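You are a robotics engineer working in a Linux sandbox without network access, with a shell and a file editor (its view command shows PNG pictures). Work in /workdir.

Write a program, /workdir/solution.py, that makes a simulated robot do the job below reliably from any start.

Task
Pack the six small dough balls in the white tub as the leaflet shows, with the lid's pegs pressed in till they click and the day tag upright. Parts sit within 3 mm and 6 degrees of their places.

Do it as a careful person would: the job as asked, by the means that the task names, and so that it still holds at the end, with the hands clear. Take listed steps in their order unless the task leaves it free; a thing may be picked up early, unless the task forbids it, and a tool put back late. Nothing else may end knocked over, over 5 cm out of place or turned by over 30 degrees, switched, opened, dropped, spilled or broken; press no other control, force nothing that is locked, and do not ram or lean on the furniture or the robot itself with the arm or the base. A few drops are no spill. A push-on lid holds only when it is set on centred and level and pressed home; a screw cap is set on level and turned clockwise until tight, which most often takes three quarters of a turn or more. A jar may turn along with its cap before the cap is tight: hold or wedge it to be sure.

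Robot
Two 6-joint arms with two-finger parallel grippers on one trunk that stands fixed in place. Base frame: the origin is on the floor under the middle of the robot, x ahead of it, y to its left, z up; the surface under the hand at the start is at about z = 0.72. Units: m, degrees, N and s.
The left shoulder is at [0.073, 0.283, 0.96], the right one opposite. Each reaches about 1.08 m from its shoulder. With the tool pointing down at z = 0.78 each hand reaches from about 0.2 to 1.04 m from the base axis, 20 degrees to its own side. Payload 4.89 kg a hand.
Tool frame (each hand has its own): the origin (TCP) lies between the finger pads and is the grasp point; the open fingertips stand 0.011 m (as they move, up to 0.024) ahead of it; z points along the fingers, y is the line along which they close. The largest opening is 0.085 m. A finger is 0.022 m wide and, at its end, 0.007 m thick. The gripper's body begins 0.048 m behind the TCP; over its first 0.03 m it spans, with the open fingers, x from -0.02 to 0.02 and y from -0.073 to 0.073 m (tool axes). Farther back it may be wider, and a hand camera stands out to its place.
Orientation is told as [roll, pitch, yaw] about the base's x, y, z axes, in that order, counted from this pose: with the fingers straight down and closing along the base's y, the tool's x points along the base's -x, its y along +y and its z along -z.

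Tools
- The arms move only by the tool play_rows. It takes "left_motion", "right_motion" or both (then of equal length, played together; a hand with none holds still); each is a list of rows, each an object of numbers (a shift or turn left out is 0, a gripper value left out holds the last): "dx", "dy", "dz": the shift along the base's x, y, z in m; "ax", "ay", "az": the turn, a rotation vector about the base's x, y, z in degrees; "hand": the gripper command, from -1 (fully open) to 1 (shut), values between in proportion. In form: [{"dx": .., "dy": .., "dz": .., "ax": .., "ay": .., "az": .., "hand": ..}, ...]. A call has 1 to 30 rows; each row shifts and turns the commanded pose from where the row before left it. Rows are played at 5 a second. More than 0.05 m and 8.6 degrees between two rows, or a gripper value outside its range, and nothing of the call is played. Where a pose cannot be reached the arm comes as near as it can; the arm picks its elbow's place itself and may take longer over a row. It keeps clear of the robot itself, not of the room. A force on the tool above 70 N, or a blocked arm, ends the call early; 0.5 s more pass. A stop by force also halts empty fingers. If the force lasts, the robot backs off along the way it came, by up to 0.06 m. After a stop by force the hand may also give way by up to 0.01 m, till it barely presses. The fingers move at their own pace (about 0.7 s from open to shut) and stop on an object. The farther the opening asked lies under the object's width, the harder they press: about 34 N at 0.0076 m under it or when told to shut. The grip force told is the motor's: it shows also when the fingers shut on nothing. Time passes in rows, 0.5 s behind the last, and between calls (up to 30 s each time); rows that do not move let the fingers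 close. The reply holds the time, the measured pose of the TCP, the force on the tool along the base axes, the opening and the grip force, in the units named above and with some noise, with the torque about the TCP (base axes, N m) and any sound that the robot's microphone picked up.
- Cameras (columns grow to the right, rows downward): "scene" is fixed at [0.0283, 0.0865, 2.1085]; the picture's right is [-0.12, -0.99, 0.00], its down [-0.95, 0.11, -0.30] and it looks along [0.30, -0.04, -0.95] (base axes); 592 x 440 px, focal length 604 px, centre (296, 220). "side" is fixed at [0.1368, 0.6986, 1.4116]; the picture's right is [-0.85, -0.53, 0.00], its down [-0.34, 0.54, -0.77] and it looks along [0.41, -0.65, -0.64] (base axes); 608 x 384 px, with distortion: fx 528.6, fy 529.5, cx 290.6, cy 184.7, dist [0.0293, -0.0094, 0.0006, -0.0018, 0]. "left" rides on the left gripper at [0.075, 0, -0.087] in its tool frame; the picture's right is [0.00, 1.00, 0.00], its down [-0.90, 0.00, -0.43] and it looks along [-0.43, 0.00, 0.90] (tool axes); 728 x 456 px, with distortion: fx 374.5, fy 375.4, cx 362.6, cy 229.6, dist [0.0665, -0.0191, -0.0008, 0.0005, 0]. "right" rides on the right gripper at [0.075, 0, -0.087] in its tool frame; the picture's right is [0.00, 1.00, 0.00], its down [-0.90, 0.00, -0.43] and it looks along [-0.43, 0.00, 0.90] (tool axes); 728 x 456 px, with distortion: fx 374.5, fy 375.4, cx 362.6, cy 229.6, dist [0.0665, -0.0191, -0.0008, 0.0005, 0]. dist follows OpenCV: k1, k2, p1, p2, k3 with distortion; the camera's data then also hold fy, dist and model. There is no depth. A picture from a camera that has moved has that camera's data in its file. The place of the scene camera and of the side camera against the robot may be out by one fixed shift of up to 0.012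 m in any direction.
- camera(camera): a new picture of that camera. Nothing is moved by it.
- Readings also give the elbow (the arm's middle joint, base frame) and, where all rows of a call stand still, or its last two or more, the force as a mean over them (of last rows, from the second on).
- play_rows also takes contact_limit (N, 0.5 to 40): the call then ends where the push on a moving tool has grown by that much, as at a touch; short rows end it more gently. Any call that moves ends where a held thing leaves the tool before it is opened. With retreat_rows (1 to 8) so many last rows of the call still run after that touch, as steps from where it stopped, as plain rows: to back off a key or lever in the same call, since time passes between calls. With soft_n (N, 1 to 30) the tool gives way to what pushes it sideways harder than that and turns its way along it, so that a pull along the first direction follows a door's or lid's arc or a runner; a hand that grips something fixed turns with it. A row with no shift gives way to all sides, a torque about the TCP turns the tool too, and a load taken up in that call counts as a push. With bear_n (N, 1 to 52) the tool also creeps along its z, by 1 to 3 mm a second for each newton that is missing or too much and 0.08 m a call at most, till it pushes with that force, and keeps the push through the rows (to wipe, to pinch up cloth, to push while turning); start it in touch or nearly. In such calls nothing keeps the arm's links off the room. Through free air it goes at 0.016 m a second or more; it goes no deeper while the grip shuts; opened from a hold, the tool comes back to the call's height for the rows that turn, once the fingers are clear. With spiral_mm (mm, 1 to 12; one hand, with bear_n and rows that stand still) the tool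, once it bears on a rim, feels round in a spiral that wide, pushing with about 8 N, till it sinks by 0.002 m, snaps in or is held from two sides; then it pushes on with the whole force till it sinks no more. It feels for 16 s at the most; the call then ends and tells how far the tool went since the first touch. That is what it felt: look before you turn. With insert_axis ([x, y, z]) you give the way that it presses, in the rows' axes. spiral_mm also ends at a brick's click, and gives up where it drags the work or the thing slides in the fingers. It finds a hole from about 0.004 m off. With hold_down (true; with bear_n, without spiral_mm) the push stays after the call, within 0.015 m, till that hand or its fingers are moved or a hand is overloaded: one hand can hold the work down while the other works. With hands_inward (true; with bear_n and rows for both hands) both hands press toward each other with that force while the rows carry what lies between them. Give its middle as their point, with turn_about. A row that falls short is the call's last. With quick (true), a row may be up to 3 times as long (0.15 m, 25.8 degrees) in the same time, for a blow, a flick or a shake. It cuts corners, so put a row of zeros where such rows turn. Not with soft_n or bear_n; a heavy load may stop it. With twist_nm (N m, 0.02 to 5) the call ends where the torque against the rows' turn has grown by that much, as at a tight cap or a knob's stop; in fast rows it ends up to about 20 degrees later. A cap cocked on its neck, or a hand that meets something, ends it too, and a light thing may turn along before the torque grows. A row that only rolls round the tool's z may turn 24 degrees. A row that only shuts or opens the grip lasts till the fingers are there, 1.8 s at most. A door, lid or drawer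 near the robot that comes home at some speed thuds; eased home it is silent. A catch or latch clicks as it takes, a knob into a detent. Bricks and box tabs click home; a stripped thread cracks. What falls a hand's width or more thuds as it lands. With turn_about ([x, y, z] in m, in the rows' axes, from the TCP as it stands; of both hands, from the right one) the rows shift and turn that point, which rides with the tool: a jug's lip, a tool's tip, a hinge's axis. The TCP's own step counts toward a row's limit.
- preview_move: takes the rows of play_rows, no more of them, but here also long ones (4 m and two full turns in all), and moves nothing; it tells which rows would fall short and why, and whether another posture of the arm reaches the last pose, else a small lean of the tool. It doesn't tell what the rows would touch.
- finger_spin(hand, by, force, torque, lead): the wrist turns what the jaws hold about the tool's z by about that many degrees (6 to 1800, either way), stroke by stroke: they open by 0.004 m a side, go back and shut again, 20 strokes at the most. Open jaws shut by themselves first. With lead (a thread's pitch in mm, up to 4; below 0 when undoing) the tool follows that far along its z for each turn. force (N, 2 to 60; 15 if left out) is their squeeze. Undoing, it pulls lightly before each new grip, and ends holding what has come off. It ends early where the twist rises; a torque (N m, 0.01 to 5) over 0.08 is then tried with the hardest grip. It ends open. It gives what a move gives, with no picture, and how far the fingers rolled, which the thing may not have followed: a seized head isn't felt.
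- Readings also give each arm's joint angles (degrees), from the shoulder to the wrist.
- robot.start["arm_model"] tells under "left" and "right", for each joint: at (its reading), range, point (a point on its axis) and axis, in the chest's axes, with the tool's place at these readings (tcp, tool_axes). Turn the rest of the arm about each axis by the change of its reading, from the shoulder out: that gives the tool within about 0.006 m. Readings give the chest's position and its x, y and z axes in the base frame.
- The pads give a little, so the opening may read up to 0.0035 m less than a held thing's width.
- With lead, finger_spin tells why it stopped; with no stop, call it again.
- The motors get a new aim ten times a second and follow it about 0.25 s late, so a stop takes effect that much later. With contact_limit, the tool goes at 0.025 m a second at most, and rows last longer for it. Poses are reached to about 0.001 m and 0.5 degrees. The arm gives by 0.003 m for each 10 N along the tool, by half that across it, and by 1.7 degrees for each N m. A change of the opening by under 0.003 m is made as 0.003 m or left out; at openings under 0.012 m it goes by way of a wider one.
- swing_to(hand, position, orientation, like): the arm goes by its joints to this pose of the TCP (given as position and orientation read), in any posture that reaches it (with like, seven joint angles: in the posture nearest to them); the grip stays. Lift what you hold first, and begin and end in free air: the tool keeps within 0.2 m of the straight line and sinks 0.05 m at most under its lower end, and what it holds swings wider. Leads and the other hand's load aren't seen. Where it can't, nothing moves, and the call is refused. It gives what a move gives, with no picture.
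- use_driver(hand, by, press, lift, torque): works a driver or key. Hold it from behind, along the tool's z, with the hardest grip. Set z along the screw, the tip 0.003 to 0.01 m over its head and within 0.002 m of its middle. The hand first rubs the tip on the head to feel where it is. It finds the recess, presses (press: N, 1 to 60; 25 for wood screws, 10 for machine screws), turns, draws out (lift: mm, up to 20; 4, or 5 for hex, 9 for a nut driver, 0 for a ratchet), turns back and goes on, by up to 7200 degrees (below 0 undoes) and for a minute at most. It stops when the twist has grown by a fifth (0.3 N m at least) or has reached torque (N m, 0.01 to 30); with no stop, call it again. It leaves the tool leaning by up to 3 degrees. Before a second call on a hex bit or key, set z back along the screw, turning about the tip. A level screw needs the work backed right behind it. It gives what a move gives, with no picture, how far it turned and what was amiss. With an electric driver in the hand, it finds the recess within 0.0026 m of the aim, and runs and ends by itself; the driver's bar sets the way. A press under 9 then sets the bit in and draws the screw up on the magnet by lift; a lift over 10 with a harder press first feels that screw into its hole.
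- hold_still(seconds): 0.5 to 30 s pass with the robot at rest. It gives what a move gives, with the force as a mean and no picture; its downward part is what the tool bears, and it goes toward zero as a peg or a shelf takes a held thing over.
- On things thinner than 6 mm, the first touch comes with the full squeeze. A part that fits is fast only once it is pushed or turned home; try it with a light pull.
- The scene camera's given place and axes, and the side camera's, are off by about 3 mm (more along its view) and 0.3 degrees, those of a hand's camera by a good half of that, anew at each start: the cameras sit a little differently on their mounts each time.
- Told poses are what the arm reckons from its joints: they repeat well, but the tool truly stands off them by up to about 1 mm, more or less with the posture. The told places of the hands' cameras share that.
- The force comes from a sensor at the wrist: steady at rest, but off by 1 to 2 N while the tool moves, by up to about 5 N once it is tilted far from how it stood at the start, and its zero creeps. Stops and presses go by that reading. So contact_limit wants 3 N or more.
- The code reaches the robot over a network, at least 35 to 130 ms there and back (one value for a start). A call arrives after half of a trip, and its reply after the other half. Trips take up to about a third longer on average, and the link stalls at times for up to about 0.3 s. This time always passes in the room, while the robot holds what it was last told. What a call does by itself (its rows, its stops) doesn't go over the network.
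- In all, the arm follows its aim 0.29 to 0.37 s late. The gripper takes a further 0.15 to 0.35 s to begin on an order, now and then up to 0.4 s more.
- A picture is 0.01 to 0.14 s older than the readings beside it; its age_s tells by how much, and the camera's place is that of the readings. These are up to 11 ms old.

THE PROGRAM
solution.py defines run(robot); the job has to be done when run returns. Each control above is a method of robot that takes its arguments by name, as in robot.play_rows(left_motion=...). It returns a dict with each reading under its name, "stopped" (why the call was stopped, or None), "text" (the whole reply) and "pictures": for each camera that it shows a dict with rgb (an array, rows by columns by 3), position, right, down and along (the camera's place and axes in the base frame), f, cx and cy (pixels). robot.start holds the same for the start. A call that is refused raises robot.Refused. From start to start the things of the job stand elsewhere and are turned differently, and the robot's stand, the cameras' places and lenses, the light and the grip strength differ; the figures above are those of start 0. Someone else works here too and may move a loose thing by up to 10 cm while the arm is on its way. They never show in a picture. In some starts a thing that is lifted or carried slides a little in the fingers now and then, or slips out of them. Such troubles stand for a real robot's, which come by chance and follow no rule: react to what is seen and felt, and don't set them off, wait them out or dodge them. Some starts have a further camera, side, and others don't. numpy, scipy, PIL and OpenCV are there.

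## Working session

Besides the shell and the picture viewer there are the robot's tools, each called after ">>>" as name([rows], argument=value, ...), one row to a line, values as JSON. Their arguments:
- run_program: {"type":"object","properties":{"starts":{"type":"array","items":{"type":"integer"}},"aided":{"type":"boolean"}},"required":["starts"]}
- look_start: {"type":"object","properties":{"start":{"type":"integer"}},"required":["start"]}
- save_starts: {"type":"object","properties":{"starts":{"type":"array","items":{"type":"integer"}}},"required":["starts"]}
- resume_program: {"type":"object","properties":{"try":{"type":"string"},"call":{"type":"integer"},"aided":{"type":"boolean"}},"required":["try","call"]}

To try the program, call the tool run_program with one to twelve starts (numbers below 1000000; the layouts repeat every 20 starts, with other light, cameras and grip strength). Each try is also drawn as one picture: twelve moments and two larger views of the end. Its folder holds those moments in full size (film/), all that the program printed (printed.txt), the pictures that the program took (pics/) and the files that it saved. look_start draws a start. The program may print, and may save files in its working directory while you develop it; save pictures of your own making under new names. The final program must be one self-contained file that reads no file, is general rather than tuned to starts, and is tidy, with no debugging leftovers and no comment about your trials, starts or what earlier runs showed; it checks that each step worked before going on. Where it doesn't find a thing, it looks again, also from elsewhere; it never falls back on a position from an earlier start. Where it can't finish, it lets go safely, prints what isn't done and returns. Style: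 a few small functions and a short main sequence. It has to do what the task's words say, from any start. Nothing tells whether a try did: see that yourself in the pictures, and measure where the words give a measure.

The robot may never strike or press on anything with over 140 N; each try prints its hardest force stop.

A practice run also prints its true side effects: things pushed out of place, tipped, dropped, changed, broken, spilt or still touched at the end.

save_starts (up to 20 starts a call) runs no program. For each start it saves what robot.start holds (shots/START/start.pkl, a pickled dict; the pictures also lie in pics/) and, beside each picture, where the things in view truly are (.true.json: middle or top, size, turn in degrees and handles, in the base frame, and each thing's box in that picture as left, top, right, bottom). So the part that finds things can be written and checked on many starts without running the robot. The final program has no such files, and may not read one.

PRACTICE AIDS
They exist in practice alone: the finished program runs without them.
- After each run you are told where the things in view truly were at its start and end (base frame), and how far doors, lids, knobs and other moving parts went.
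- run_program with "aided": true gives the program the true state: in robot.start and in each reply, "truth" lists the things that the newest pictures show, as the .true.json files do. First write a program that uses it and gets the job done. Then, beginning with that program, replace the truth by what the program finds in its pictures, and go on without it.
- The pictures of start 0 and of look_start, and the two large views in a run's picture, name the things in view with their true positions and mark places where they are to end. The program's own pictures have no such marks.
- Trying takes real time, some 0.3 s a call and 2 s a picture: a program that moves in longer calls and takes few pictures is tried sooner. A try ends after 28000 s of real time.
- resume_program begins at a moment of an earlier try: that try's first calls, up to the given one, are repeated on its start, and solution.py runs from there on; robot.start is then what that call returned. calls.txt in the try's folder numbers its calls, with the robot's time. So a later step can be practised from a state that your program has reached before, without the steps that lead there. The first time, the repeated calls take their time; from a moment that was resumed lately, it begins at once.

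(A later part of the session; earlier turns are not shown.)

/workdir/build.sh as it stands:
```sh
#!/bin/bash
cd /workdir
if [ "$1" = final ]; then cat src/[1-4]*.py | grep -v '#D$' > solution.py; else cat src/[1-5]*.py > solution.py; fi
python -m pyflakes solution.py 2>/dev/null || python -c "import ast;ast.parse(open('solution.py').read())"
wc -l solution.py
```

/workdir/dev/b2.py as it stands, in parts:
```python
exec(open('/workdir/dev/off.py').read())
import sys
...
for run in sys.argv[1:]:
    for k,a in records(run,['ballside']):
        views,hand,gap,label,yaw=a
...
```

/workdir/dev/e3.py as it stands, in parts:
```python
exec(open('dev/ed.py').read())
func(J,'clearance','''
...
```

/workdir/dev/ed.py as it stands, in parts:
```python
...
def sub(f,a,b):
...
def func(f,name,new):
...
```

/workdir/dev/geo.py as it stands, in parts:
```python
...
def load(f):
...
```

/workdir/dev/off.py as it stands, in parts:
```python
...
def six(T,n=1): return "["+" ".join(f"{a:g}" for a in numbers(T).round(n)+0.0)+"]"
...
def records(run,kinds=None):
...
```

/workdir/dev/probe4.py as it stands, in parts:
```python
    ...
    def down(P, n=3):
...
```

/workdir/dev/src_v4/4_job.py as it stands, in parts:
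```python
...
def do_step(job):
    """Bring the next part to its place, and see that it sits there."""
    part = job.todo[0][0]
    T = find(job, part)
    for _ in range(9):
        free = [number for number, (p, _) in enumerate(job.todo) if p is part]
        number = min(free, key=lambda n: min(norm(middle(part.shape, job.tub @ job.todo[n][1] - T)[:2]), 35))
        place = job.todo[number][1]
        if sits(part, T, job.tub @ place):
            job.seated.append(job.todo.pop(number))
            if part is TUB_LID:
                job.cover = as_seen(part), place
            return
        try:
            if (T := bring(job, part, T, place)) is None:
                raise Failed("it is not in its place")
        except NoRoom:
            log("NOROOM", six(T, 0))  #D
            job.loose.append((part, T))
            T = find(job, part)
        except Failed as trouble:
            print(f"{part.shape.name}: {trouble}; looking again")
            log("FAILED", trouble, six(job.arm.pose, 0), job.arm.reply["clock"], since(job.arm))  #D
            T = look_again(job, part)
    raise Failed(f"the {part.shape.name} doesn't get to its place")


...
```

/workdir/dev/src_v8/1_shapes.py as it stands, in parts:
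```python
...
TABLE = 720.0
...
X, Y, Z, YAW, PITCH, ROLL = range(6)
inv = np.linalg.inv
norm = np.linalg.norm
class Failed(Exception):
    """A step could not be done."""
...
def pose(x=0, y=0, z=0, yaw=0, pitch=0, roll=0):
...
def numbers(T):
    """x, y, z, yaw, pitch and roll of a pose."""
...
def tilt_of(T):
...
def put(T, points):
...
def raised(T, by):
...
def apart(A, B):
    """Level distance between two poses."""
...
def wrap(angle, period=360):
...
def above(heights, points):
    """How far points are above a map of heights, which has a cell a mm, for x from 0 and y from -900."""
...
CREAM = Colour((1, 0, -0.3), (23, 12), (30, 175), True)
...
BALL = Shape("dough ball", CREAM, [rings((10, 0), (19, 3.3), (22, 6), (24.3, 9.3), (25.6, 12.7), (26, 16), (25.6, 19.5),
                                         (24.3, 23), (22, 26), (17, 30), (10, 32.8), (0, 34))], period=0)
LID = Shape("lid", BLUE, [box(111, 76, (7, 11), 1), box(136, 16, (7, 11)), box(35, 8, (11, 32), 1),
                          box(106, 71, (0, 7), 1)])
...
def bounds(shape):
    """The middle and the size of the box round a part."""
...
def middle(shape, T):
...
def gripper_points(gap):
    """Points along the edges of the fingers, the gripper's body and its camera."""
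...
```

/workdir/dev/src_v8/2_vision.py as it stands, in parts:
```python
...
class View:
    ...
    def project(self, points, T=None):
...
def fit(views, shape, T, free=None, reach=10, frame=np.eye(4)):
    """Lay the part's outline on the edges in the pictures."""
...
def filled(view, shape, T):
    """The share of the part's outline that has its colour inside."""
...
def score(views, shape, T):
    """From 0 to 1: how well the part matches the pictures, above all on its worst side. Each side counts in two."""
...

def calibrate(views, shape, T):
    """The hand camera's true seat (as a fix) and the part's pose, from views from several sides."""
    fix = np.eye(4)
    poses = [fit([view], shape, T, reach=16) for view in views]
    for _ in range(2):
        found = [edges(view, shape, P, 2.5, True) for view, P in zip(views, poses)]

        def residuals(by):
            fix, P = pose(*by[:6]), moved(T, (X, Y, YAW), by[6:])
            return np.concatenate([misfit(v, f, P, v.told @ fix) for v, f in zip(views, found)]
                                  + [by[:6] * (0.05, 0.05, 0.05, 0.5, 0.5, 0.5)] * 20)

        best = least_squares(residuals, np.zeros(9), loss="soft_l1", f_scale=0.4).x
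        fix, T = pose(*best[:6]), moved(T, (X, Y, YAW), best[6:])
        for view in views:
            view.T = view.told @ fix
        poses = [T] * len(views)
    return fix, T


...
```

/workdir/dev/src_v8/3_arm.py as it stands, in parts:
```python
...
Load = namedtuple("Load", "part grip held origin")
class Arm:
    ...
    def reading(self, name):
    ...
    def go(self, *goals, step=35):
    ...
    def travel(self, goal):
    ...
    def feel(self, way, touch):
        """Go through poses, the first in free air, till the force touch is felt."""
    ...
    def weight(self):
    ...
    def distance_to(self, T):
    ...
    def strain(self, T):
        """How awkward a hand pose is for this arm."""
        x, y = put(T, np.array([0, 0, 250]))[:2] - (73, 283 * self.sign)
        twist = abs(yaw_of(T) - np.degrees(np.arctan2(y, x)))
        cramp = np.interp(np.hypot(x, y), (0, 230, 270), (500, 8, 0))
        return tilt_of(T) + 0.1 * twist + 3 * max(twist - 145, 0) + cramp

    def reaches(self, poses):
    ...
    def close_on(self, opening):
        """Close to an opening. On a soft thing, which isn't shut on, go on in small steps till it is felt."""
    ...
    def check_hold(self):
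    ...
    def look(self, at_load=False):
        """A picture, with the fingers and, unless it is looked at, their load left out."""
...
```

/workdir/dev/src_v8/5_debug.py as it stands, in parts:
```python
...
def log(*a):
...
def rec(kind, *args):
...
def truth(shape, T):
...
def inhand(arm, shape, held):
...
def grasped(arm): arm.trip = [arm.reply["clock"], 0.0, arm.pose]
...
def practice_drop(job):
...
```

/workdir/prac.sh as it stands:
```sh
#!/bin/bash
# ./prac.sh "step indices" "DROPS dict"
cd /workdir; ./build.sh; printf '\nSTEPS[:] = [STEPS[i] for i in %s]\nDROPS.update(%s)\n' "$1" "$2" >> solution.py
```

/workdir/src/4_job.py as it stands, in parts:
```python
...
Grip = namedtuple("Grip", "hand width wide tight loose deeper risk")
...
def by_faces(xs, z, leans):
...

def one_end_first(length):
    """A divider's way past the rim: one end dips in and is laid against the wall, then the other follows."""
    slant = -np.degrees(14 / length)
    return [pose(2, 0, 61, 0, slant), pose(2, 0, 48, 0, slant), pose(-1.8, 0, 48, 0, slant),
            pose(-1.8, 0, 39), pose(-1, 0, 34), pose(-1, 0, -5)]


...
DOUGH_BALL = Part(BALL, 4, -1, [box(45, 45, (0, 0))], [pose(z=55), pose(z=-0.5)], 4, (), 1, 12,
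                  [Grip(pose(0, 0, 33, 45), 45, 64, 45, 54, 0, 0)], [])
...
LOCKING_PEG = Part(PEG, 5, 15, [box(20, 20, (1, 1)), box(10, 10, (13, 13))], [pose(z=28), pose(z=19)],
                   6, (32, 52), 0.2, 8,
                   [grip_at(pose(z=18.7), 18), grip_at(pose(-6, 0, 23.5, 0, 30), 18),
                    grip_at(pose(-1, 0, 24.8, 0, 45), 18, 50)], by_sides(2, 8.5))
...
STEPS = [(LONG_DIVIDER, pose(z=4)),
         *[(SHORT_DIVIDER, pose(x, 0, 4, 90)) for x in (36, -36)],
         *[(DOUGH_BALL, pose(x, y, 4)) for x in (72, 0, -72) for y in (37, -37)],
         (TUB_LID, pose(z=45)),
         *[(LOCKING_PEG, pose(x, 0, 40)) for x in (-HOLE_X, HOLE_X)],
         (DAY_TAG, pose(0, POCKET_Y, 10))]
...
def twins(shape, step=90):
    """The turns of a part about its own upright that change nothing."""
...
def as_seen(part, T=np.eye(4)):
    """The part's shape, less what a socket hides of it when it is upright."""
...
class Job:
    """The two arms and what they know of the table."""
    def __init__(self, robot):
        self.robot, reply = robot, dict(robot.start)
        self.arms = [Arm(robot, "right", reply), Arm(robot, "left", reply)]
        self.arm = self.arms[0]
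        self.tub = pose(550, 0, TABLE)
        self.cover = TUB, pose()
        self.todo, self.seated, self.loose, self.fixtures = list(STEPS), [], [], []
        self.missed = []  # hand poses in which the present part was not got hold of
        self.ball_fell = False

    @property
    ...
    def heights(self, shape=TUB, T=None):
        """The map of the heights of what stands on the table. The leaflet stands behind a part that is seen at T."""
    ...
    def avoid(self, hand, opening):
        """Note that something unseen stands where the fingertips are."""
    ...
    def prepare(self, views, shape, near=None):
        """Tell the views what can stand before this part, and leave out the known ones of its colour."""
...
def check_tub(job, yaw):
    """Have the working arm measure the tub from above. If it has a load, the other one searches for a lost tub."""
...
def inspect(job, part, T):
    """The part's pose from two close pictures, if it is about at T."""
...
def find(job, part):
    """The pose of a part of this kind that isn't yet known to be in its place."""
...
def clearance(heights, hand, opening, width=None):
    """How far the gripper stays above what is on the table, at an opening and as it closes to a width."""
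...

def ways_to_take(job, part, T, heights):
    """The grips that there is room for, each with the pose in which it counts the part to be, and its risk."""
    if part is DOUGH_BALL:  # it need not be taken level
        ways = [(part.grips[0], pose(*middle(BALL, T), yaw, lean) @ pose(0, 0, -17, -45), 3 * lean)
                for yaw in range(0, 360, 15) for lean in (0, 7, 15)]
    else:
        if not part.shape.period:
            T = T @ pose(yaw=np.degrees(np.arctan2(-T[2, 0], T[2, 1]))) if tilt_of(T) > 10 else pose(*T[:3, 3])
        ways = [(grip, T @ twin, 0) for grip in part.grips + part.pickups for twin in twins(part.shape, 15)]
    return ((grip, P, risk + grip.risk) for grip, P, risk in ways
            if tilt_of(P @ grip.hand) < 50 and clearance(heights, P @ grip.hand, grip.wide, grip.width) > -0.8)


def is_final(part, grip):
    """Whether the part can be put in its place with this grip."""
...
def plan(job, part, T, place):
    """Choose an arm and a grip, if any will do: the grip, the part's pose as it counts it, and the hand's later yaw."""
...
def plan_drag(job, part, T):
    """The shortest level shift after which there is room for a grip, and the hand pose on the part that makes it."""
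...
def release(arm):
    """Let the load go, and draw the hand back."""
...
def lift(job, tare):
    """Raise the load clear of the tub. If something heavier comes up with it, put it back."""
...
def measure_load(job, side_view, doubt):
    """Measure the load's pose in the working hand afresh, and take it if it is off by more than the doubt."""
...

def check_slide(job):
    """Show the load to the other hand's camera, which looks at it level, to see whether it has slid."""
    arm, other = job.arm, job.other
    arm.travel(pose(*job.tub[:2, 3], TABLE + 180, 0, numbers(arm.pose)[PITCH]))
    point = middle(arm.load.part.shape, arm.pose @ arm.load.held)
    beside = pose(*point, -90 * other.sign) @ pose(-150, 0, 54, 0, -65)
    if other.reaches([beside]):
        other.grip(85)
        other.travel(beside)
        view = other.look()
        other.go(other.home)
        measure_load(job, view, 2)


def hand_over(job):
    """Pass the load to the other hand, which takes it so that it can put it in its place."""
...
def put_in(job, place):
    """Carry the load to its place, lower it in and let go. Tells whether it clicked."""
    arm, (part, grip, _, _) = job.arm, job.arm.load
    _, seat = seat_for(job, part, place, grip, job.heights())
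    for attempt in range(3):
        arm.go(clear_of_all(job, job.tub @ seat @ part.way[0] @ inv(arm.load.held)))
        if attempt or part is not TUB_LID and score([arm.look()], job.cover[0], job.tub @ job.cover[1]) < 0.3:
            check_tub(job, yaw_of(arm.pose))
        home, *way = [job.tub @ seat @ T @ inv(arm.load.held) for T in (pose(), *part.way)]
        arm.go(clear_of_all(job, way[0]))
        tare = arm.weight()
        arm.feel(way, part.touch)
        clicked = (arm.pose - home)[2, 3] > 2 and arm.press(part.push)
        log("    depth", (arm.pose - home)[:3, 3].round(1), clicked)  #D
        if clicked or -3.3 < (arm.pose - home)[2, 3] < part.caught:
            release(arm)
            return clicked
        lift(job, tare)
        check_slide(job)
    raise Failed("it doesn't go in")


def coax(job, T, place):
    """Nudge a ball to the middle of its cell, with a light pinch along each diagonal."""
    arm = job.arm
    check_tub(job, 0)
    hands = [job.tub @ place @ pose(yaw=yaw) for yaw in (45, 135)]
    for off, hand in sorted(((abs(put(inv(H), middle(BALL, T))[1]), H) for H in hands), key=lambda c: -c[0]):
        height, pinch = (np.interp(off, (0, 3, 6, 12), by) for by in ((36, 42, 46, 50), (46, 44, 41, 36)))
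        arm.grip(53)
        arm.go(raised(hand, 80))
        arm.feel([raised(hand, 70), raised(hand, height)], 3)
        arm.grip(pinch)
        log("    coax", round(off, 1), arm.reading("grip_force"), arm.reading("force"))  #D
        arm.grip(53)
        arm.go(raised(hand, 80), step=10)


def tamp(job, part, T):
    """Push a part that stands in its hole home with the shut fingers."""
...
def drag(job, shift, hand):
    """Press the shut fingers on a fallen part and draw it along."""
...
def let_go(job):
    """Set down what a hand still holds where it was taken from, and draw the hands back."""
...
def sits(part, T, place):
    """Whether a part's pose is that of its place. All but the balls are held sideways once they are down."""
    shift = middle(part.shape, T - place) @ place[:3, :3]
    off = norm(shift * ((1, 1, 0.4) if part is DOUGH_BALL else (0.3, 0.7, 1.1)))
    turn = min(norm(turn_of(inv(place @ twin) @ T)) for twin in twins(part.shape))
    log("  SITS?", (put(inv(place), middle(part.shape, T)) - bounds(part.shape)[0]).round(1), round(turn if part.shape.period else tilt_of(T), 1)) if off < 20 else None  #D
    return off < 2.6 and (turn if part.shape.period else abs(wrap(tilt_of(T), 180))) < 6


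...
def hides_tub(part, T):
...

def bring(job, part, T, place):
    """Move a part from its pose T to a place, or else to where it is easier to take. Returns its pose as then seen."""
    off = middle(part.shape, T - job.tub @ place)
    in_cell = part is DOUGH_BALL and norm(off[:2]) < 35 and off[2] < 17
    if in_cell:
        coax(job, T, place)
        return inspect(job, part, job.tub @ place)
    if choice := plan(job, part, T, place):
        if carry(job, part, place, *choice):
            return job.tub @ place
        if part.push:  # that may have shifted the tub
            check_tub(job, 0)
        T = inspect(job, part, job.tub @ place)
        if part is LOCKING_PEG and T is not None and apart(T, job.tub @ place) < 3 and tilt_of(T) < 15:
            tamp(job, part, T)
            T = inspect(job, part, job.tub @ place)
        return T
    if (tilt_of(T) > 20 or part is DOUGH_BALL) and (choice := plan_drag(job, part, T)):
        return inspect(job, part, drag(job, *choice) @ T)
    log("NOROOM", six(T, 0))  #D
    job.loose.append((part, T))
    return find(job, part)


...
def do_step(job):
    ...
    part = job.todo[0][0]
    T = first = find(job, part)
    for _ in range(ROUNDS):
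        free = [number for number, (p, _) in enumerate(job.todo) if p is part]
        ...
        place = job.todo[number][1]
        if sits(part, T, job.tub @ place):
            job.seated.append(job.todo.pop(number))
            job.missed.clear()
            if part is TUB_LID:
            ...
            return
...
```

View /workdir/pics/a.png

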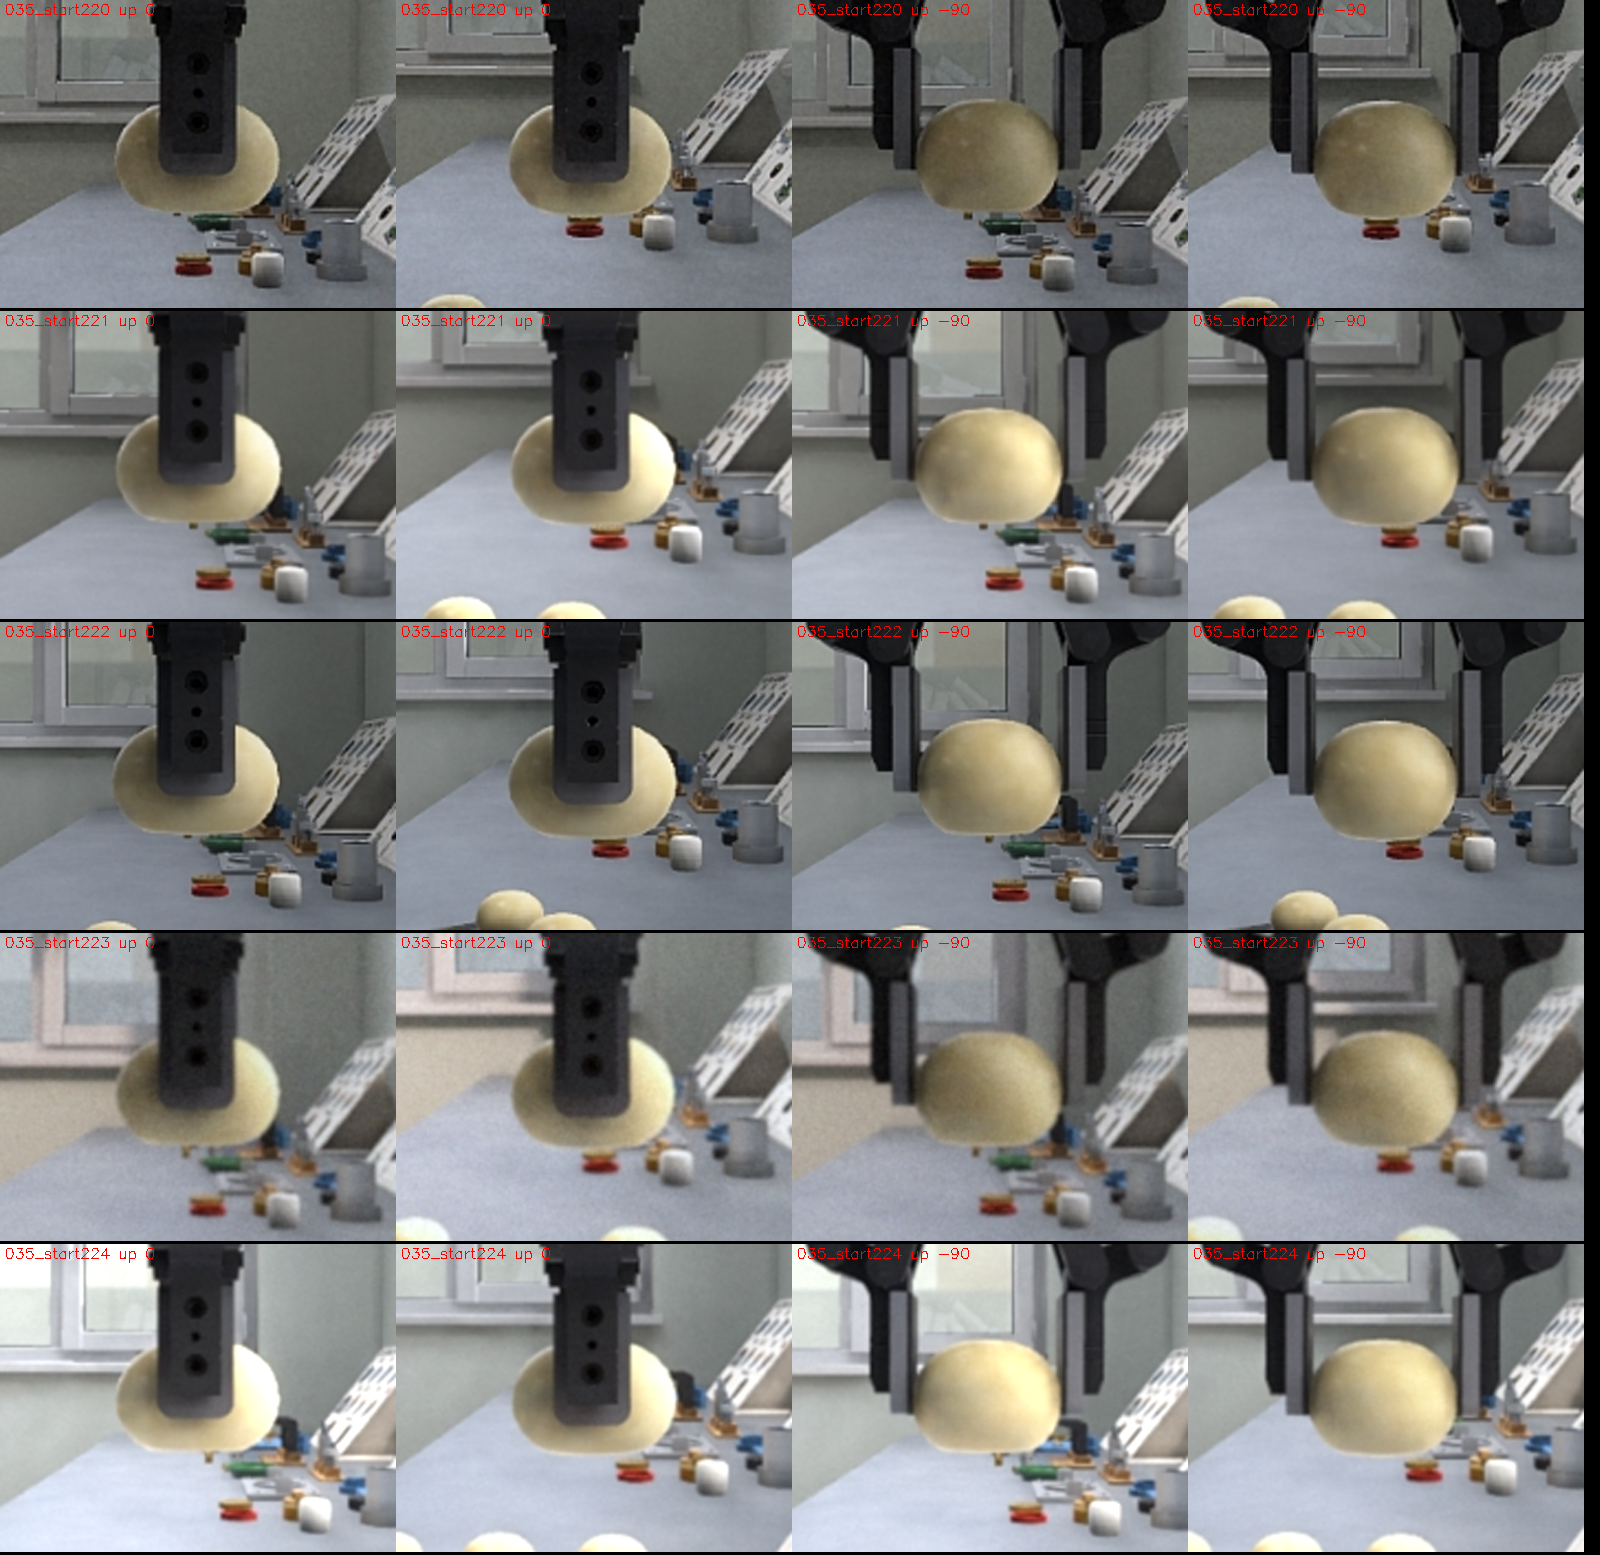

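```bash
cd /workdir && cat > dev/b4.py <<'E'
exec(open('/workdir/dev/off.py').read())
import sys
def roundness(view, centre, way, show=None):
    ray = centre - view.T[:3, 3]
    across = np.cross(ray, (0, 0, 1)); across /= norm(across)
    x, z = np.arange(-11, 11.1, 0.5), np.arange(11, 25, 0.1)
    pixels = view.project(centre + x[:, None, None] * across + z[:, None] * np.array([0, 0, way]))
    image = cv2.GaussianBlur(view.rgb.astype(np.float32) @ np.float32(W), (0, 0), 0.7)
    profile = map_coordinates(image, [pixels[..., 1], pixels[..., 0]], order=1)
    drop = profile[:, :-10] - profile[:, 10:]
    h = z[5:-5][drop.argmax(1)]
    best = least_squares(lambda c: np.polyval(c, x / 10) - h, [0, 0, np.median(h)], loss="cauchy", f_scale=0.2)
    return -best.x[0], best.x[2], np.median(abs(best.fun))
for W in ((1,0,-0.3),(0.5,0.5,-1)):
  print(W)
  for run in sys.argv[1:]:
    for k,a in records(run,['ballside']):
        views,hand,gap,label,yaw=a
        c=put(hand,np.array([0,0,-16.]))
        print(run,label,yaw,'bottom',*[np.round(roundness(v,c,-1),2) for v in views], *(['top',*[np.round(roundness(v,c,1),2) for v in views]] if yaw else []))
E
python dev/b4.py 035_start22{0,1,2,3,4,5}
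```

```text
(1, 0, -0.3)
035_start220 up 0 bottom [ 0.17 19.93  0.09] [ 0.43 21.19  0.1 ] [-0.02 18.64  0.02]
035_start220 up -90 bottom [-0.24 20.52  0.28] [ 0.8  21.69  0.09] [ 0.07 18.41  0.02] top [ 1.08 16.64  0.07] [ 1.36 16.21  0.08] [ 1.61 17.04  0.14]
035_start221 up 0 bottom [ 0.16 18.79  0.07] [ 0.41 20.72  0.14] [ 0.05 17.71  0.01]
035_start221 up -90 bottom [ 0.61 19.33  0.12] [ 0.55 20.73  0.09] [ 0.25 17.79  0.11] top [ 1.32 17.61  0.08] [ 1.29 17.63  0.09] [ 1.47 18.08  0.09]
035_start222 up 0 bottom [ 0.53 19.25  0.09] [ 0.35 20.26  0.09] [ 0.  17.9  0. ]
035_start222 up -90 bottom [ 0.48 19.25  0.05] [ 0.68 20.85  0.07] [ 0.25 18.17  0.06] top [ 1.38 17.04  0.08] [ 1.54 16.74  0.05] [ 1.52 17.37  0.08]
035_start223 up 0 bottom [ 0.08 19.39  0.17] [ 1.56 21.83  0.25] [ 0.01 18.62  0.03]
035_start223 up -90 bottom [ 0.41 19.59  0.09] [ 0.82 22.01  0.18] [ 0.26 18.62  0.04] top [ 1.14 16.82  0.07] [ 1.27 16.84  0.09] [ 2.84 16.7   0.13]
035_start224 up 0 bottom [-0.06 18.36  0.13] [ 0.4  19.53  0.12] [-0.   17.11  0.01]
035_start224 up -90 bottom [ 0.17 18.17  0.04] [ 0.4  19.79  0.09] [ 0.16 17.22  0.02] top [ 0.97 17.97  0.1 ] [ 1.13 17.87  0.09] [ 1.15 18.51  0.07]
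035_start225 up 0 bottom [ 0.39 19.95  0.14] [ 0.62 21.45  0.11] [ 0.03 18.57  0.05]
035_start225 up -90 bottom [ 0.32 19.78  0.16] [ 0.91 20.94  0.11] [ 0.3  18.51  0.03] top [ 1.44 17.09  0.1 ] [ 1.26 17.15  0.09] [ 1.53 17.47  0.07]
(0.5, 0.5, -1)
035_start220 up 0 bottom [ 0.38 19.51  0.1 ] [ 0.9  21.07  0.24] [ 0.05 18.6   0.02]
035_start220 up -90 bottom [ 0.3  19.44  0.13] [ 0.92 21.12  0.19] [ 0.31 18.41  0.03] top [ 1.03 15.84  0.12] [ 0.98 14.92  0.12] [ 1.23 16.25  0.08]
035_start221 up 0 bottom [ 0.12 18.4   0.05] [ 0.73 19.52  0.14] [ 0.01 17.4   0.  ]
035_start221 up -90 bottom [ 0.55 18.75  0.06] [ 0.88 19.91  0.42] [ 0.07 17.59  0.03] top [ 1.16 17.22  0.07] [ 1.04 17.04  0.12] [ 1.09 17.54  0.12]
035_start222 up 0 bottom [ 0.44 18.7   0.09] [ 0.63 19.72  0.12] [ 0.07 17.65  0.04]
035_start222 up -90 bottom [ 0.49 18.93  0.08] [-0.48 20.8   0.22] [ 0.29 17.83  0.1 ] top [ 1.32 16.85  0.07] [ 1.04 16.07  0.06] [ 1.46 17.11  0.07]
035_start223 up 0 bottom [ 0.28 19.18  0.11] [ 0.46 20.    0.46] [ 0.08 18.49  0.1 ]
035_start223 up -90 bottom [ 0.37 19.17  0.07] [ 0.15 19.73  0.29] [ 0.51 18.71  0.11] top [ 1.44 16.51  0.13] [ 1.   15.97  0.22] [ 1.59 16.67  0.1 ]
035_start224 up 0 bottom [ 0.03 17.93  0.02] [ 0.62 18.96  0.11] [ 0.06 17.09  0.03]
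035_start224 up -90 bottom [ 0.28 18.07  0.08] [ 0.93 19.17  0.11] [ 0.07 16.96  0.05] top [ 0.97 17.68  0.12] [ 1.01 17.47  0.08] [ 1.09 18.02  0.07]
035_start225 up 0 bottom [ 0.49 19.47  0.09] [ 0.05 20.36  0.12] [ 0.02 18.3   0.  ]
035_start225 up -90 bottom [ 0.62 19.15  0.09] [-1.02 21.09  0.37] [ 0.17 18.17  0.04] top [ 0.93 16.51  0.08] [ 1.13 16.52  0.09] [ 1.11 16.89  0.13]
```

```bash
cd /workdir && cat > dev/b5.py <<'E'
exec(open('/workdir/dev/off.py').read())
job=Job.__new__(Job); job.tub=pose(550,0,720,-93); job.fixtures=[]; job.loose=[]
job.seated=STEPS[:3]
H=job.heights()
for part,place in STEPS[3:9]:
    for op in (46,52,54,56):
      print(six(place),op,[[round(clearance(H,job.tub@place@pose(0,0,33+dz,yaw),op,45),1) for yaw in (45,135)] for dz in (0,2,4)])
hand=job.tub@STEPS[5][1]@pose(0,0,33,45)
pts=gripper_points(54); a=above(H,put(hand,pts)); print(pts[a<0].round(0)[:20], a[a<0][:20])
E
python dev/b5.py; grep -h "depth\|felt" runs/034_start213/log.txt | sed -n 10,30p
```

```text
[72 37 4 0 0 0] 46 [[1.6, 1.6], [3.6, 3.6], [5.6, 5.6]]
[72 37 4 0 0 0] 52 [[0.8, 0.8], [2.8, 2.8], [4.8, 4.8]]
[72 37 4 0 0 0] 54 [[-17.4, -17.4], [-15.4, -15.4], [-13.4, -13.4]]
[72 37 4 0 0 0] 56 [[-31.4, -31.4], [-29.4, -29.4], [-27.4, -27.4]]
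[72 -37 4 0 0 0] 46 [[1.6, 1.6], [3.6, 3.6], [5.6, 5.6]]
[72 -37 4 0 0 0] 52 [[0.8, 0.8], [2.8, 2.8], [4.8, 4.8]]
[72 -37 4 0 0 0] 54 [[-17.4, -17.4], [-15.4, -15.4], [-13.4, -13.4]]
[72 -37 4 0 0 0] 56 [[-31.4, -31.4], [-29.4, -29.4], [-27.4, -27.4]]
[0 37 4 0 0 0] 46 [[1.6, 1.6], [3.6, 3.6], [5.6, 5.6]]
[0 37 4 0 0 0] 52 [[0.8, 0.8], [2.8, 2.8], [4.8, 4.8]]
[0 37 4 0 0 0] 54 [[-17.4, -17.4], [-15.4, -15.4], [-13.4, -13.4]]
[0 37 4 0 0 0] 56 [[-31.4, -17.4], [-29.4, -15.4], [-27.4, -13.4]]
[0 -37 4 0 0 0] 46 [[1.6, 1.6], [3.6, 3.6], [5.6, 5.6]]
[0 -37 4 0 0 0] 52 [[0.8, 0.8], [2.8, 2.8], [4.8, 4.8]]
[0 -37 4 0 0 0] 54 [[-17.4, -17.4], [-15.4, -15.4], [-13.4, -13.4]]
[0 -37 4 0 0 0] 56 [[-31.4, -17.4], [-29.4, -15.4], [-27.4, -13.4]]
[-72 37 4 0 0 0] 46 [[1.6, 1.6], [3.6, 3.6], [5.6, 5.6]]
[-72 37 4 0 0 0] 52 [[0.8, 0.8], [2.8, 2.8], [4.8, 4.8]]
[-72 37 4 0 0 0] 54 [[-17.4, -17.4], [-15.4, -15.4], [-13.4, -13.4]]
[-72 37 4 0 0 0] 56 [[-31.4, -31.4], [-29.4, -29.4], [-27.4, -27.4]]
[-72 -37 4 0 0 0] 46 [[1.6, 1.6], [3.6, 3.6], [5.6, 5.6]]
[-72 -37 4 0 0 0] 52 [[0.8, 0.8], [2.8, 2.8], [4.8, 4.8]]
[-72 -37 4 0 0 0] 54 [[-17.4, -17.4], [-15.4, -15.4], [-13.4, -13.4]]
[-72 -37 4 0 0 0] 56 [[-31.4, -31.4], [-29.4, -29.4], [-27.4, -27.4]]
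[[ -8.  40. -15.]
 [ -8.  40. -15.]
 [ -8.  40. -15.]
 [ -8.  40. -12.]
 [ -8.  40.  -9.]
 [ -8.  40.  -6.]
 [ -8.  40.  -3.]
 [ -8.  40.  -0.]
 [ -8.  40. -15.]
 [ -8.  40. -15.]
 [ -3.  40. -15.]
 [ -8.  40. -15.]
 [ -3.  40.  -4.]
 [  8. -40. -15.]
 [  8. -40. -15.]
 [  8. -40. -15.]
 [  8. -40. -15.]
 [  8. -40. -15.]
 [  8. -40. -15.]
 [  8. -40. -12.]] [-15.96 -15.96 -15.96 -13.06 -10.15  -7.24  -4.33  -1.42 -15.96 -15.96 -11.96 -15.96  -1.3  -15.96 -15.96 -15.96 -15.96 -15.96 -15.96 -13.06]
    felt [335.9 145.4 757 -30.2 -0.3 -0.2] [-0.4 -0.2  0.7] [-0.9  0.8  0.6]
    felt [510.1 -173.3 757.4 -49.3 -0.1 0.1] [0.1 0.1 0.5] [-0.3  1.   2. ]
    depth [0.1 0.1 0. ] False
    felt [415.6 133.9 756.9 -29.9 -0.1 0] [ 0.1 -0.3  0.6] [-0.5  0.   0.7]
    felt [437.1 -167.9 756.4 -49.2 -0.3 0.1] [ 0.6 -0.3  0.4] [-0.5  0.6  1.5]
    depth [ 0.6 -0.3 -0.1] False
    felt [427.2 212.6 756.6 -14.7 0.1 0.1] [ 0.3 -0.7  0.3] [-0.4  0.1  1.2]
    felt [426.4 212.3 756.9 -15.3 -0.1 -0.1] [ 0.  -0.1  0.6] [-0.4  0.8  1. ]
    felt [515.2 -101 757.3 -49.2 -0.2 0.3] [-0.4  0.5  0.4] [-0.2  0.6  2.2]
    depth [-0.4  0.5 -0.1] False
    felt [348.7 225.7 756.2 -15 -0.1 0.2] [ 0.5  0.9 -0.1] [-0.4  0.7  1.1]
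    felt [443 -96.2 756.9 -49.2 -0.1 0] [ 0.8 -0.3  0.3] [-0.9  0.4  1.6]
    depth [ 0.8 -0.3 -0.2] False
    felt [506.9 202 757.4 -15.2 -0.2 -0.2] [0.6 0.2 1.1] [-1.1  0.4  0.9]
    felt [521.2 -30.1 758.2 -49.3 -0.2 -0.4] [ 0.  -0.2  0.5] [-0.8  0.9  2.4]
    depth [ 0.  -0.2  0. ] False
    felt [494.5 121.9 756.5 -15.1 0.1 0.1] [-0.3 -0.5  0.2] [-0.2  1.   1.1]
    felt [494.8 123.5 756.6 -14.9 -0.1 0.1] [0.5 0.3 0.3] [-0.6  0.8  1.2]
    felt [448.1 -24.7 757 -49.3 0.3 -0.3] [ 0.5 -0.4  0.1] [-1.3  1.4  3.8]
    depth [ 0.5 -0.4 -0.4] False
    felt [441 -341.7 756.9 -2.4 -0.2 -0.2] [-0.  -0.3 -0.7] [-0.7  0.3  0. ]
```

```bash
cd /workdir && cat dev/ed.py && python - <<'E'
exec(open('dev/ed.py').read())
sub(S,"(24.3, 23), (22, 26), (17, 30), (10, 32.8), (0, 34))], period=0)",
      "(24.3, 23), (22, 26), (17, 30), (10, 32.8), (0, 34))],\n             period=0, marks=np.empty((0, 3)))")
sub(V,'''def calibrate(views, shape, T):''','''def sag(view, centre):
    """How far the middle of a ball's underside hangs in a level view: its flat foot doesn't, its dome does."""
    across = np.cross(centre - view.T[:3, 3], (0, 0, 1))
    x, depth = np.linspace(-1, 1, 41), np.arange(11, 25, 0.1)
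    pixels = view.project(centre + 10 * x[:, None, None] * across / norm(across) - np.outer(depth, (0, 0, 1)))
    profile = map_coordinates(view.image(CREAM, fine=True), [pixels[..., 1], pixels[..., 0]], order=1)
    edge = depth[5:-5][(profile[:, :-10] - profile[:, 10:]).argmax(1)]
    curve = least_squares(lambda c: np.polyval(c, x) - edge, [0, 0, np.median(edge)], loss="cauchy", f_scale=0.2)
    return abs(curve.x[0])


def calibrate(views, shape, T):''')
sub(A,'''        return tilt_of(T) + 0.1 * twist + 3 * max(twist - 145, 0) + cramp
''','''        droop = 500 * (tilt_of(T) > 75)  # behind a level hand, the forearm dips to the table
        return tilt_of(T) + 0.1 * twist + 3 * max(twist - 145, 0) + cramp + droop
''')
sub(J,"" if False else '''from None''',"") if False else None
E
grep -n "by_faces((0,), 18\|DOUGH_BALL = \|Grip(pose(0, 0, 33" src/*.py
```

```text
S,V,A,J,D=['/workdir/src/'+n for n in('1_shapes.py','2_vision.py','3_arm.py','4_job.py','5_debug.py')]
def sub(f,a,b):
    s=open(f).read(); assert s.count(a)==1,(f,a,s.count(a)); open(f,'w').write(s.replace(a,b))
def func(f,name,new):
    import re
    s=open(f).read(); m=re.search(r'^def '+name+r'\(.*?(?=^\S|\Z)',s,re.S|re.M); assert m,name
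    open(f,'w').write(s[:m.start()]+(new.strip('\n')+'\n\n\n' if new.strip() else '')+s[m.end():])
src/4_job.py:53:DOUGH_BALL = Part(BALL, 4, -1, [box(45, 45, (0, 0))], [pose(z=55), pose(z=-0.5)], 4, (), 1, 12,
src/4_job.py:54:                  [Grip(pose(0, 0, 33, 45), 45, 64, 45, 54, 0, 0)], [])
src/4_job.py:63:               by_sides(11, 40) + by_faces((0,), 11, (-110, -90, -70, 70, 90, 110)) + by_faces((0,), 18, (180,)))
```

```bash
cd /workdir && python - <<'E'
exec(open('dev/ed.py').read())
sub(J," + by_faces((0,), 18, (180,)))",")")
sub(J,'''                  [Grip(pose(0, 0, 33, 45), 45, 64, 45, 54, 0, 0)], [])''','''                  [round_ball(0)], [round_ball(135), round_ball(225)])''')
sub(J,'''def one_end_first(length):''','''def round_ball(lean, wide=64):
    """A soft grip round a ball's belly."""
    return Grip(pose(0, 0, 16, 45, lean) @ pose(z=17), 45, wide, 45, 54, 0, 0)


def one_end_first(length):''')
sub(J,'''        self.ball_fell = False
''','''        self.first_seen = {}  # for each kind of part, a pose outside the tub
        self.ball_fell, self.laid = False, []  # laid: the places in which a part was put by hand
''')
func(J,'ways_to_take','''
def ways_to_take(job, part, T, heights):
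    """The grips that there is room for, each with the pose in which it counts the part to be, and its risk."""
    if not part.shape.period:
        T = T @ pose(yaw=np.degrees(np.arctan2(-T[2, 0], T[2, 1]))) if tilt_of(T) > 10 else pose(*T[:3, 3])
    ways = [(grip, T @ twin) for grip in part.grips + part.pickups for twin in twins(part.shape, 15)]
    if part is DOUGH_BALL:  # it need not be taken square
        ways += [(part.grips[0], pose(*middle(BALL, T), yaw, lean) @ pose(0, 0, -17, -45))
                 for yaw in range(0, 360, 15) for lean in (0, 7, 15)]
    return ((grip, P, grip.risk + 3 * tilt_of(inv(T) @ P)) for grip, P in ways
            if tilt_of(P @ grip.hand) < 50 and clearance(heights, P @ grip.hand, grip.wide, grip.width) > -0.8)
''')
func(J,'pick','''
def last_look(job, part, T, grip):
    """Go just above the part, and measure its pose once more."""
    arm, shape = job.arm, as_seen(part, T)
    arm.travel(T @ grip.hand @ pose(z=50))
    arm.grip(85)
    view = arm.look()
    job.prepare([view], shape, T)
    rec("last", [view], shape, T, grip.hand)  #D
    seen = fit([view], shape, T, (Y, YAW) if bounds(shape)[1][0] > 100 else (X, Y), 9, grip.hand)
    log("  last look", six(inv(T @ grip.hand) @ seen @ grip.hand), round(score([view], shape, seen), 2), round(filled(view, shape, seen), 2), truth(shape, seen))  #D
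    if filled(view, shape, seen) < 0.5:
        raise Failed("it is not where it was")
    return seen


def pick(job, part, T, grip):
    """Take up the part that the working hand is just above."""
    arm, hand = job.arm, T @ grip.hand
    arm.grip(grip.wide)
    tare = arm.weight()
    end = hand @ pose(z=-0.7 - grip.deeper)
    arm.feel([hand @ pose(z=22), end], min(part.touch, 5))
    if arm.distance_to(end) > grip.deeper + 3.5:
        job.avoid(arm.pose, grip.wide)
        raise Failed("something is in the fingers' way")
    arm.close_on(grip.tight)
    log("  gripped", arm.opening, round(arm.gap, 1), arm.reading("grip_force"), arm.reading("force")); grasped(arm)  #D
    offset = numbers(inv(hand) @ arm.pose)
    arm.load = Load(part, grip, inv(grip.hand @ pose(offset[X], 0, offset[Z])), T)
    arm.check_hold()
    del job.missed[-1:]
    practice_drop(job)  #D
    lift(job, tare)
''')
func(J,'check_slide','''
def side_views(job, *heights):
    """Show the load to the other hand's camera, which looks at it level from these heights over its middle."""
    arm, other, views = job.arm, job.other, []
    arm.travel(pose(*job.tub[:2, 3], TABLE + 180, 0, numbers(arm.load.grip.hand)[PITCH]))
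    point = middle(arm.load.part.shape, arm.pose @ arm.load.held)
    poses = [pose(*point, -90 * other.sign) @ pose(-150, 0, 31 + height, 0, -65) for height in heights]
    if other.reaches(poses):
        other.grip(85)
        for T in poses:
            other.travel(T)
            views.append(other.look())
        other.go(other.home)
    arm.check_hold()
    return views


def is_upside_down(job):
    """Whether the ball in the hand has its dome down."""
    views = side_views(job, 12, -17, -46)
    centre = middle(BALL, job.arm.pose @ job.arm.load.held)
    log("  SAG", [round(sag(view, centre), 2) for view in views], inhand(job.arm, BALL, job.arm.load.held)); rec("sag", views, centre)  #D
    return min((sag(view, centre) for view in views), default=0) > 0.4
''')
sub(J,'''        check_slide(job)
''','''        for view in side_views(job, 23):
            measure_load(job, view, 2)
''')
sub(J,'''        if clicked or -3.3 < (arm.pose - home)[2, 3] < part.caught:
            release(arm)
''','''        if clicked or -3.3 < (arm.pose - home)[2, 3] < part.caught:
            release(arm)
            job.laid.append(place)
''')
sub(J,'''    """Nudge a ball to the middle of its cell, with a light pinch along each diagonal."""''','''    """Nudge a ball to the middle of its cell, with a light pinch along each diagonal. Returns the last of them."""''')
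sub(J,'''        arm.go(raised(hand, 80), step=10)
''','''        arm.go(raised(hand, 80), step=10)
    return hand
''')
sub(J,'''    return off < 2.6 and (turn if part.shape.period else abs(wrap(tilt_of(T), 180))) < 6
''','''    return off < 2.6 and (turn if part.shape.period else tilt_of(T)) < 6
''')
func(J,'carry','''
def take(job, part, grip, T, yaw):
    """Take the part so that it can be put in its place, which is measured by the arm that will do so."""
    if is_final(part, grip) and not hides_tub(part, T):
        check_tub(job, yaw)
    job.missed.append(T @ grip.hand)
    pick(job, part, last_look(job, part, T, grip), grip)
    if not is_final(part, grip):
        hand_over(job)
        check_tub(job, 0)


def set_aside(job, upside_down=False):
    """Set the held ball down where the first one lay, so as to take it anew. Returns its pose as then seen."""
    job.arm.load = job.arm.load._replace(origin=pose(*middle(BALL, job.first_seen[BALL.name]) - (0, 0, 17)))
    let_go(job)
    T = inspect(job, *job.loose.pop())
    return T @ pose(0, 0, 32, 0, 180) if upside_down and T is not None else T
''')
func(J,'bring','''
def bring(job, part, T, place):
    """Move a part from its pose T to a place, or else to where it is easier to take. Returns its pose as then seen."""
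    off = middle(part.shape, T - job.tub @ place)
    if part is DOUGH_BALL and norm(off[:2]) < 35 and off[2] < 17:
        diagonal = coax(job, T, place)
        if norm(off[:2]) > 2:
            return inspect(job, part, job.tub @ place)
        pick(job, part, diagonal @ pose(yaw=-45), round_ball(0, wide=53))
        return set_aside(job)
    if choice := plan(job, part, T, place):
        grip, P, yaw = choice
        take(job, part, grip, P, yaw)
        if part is DOUGH_BALL and job.ball_fell and is_final(part, grip):
            if (askew := tilt_of(inv(T) @ P) > 10) or is_upside_down(job):
                return set_aside(job, upside_down=not askew)
        return job.tub @ place if put_in(job, place) else check_unclicked(job, part, place)
    if (tilt_of(T) > 20 or part is DOUGH_BALL) and (choice := plan_drag(job, part, T)):
        return inspect(job, part, drag(job, *choice) @ T)
    log("NOROOM", six(T, 0))  #D
    job.loose.append((part, T))
    return find(job, part)
''')
sub(J,'''def bring(job, part, T, place):''','''def check_unclicked(job, part, place):
    """The pose of a part that was put in without a click. A peg is first given another push."""
    if part.push:  # that may have shifted the tub
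        check_tub(job, 0)
    T = inspect(job, part, job.tub @ place)
    if part is LOCKING_PEG and T is not None and apart(T, job.tub @ place) < 3 and tilt_of(T) < 15:
        tamp(job, part, T)
        return inspect(job, part, job.tub @ place)
    return T


def bring(job, part, T, place):''')
sub(J,'''    T = first = find(job, part)
''','''    T = find(job, part)
    first = job.first_seen.setdefault(part.shape.name, T)
''')
sub(J,'''        if sits(part, T, job.tub @ place):
''','''        tumbled = part is DOUGH_BALL and not any(place is laid for laid in job.laid)  # it may be upside down
        if sits(part, T, job.tub @ place) and not tumbled:
''')
E
./prac.sh "range(9)" '{"dough ball":(0.5,1),"seed":7,"when":(4.5,11)}'
```

```text
1579 solution.py
```

```bash
cd /workdir && ./prac.sh "range(10)" '{"dough ball":(0.5,1),"seed":7,"when":(5.5,10.5)}'
```

```text
1579 solution.py
```

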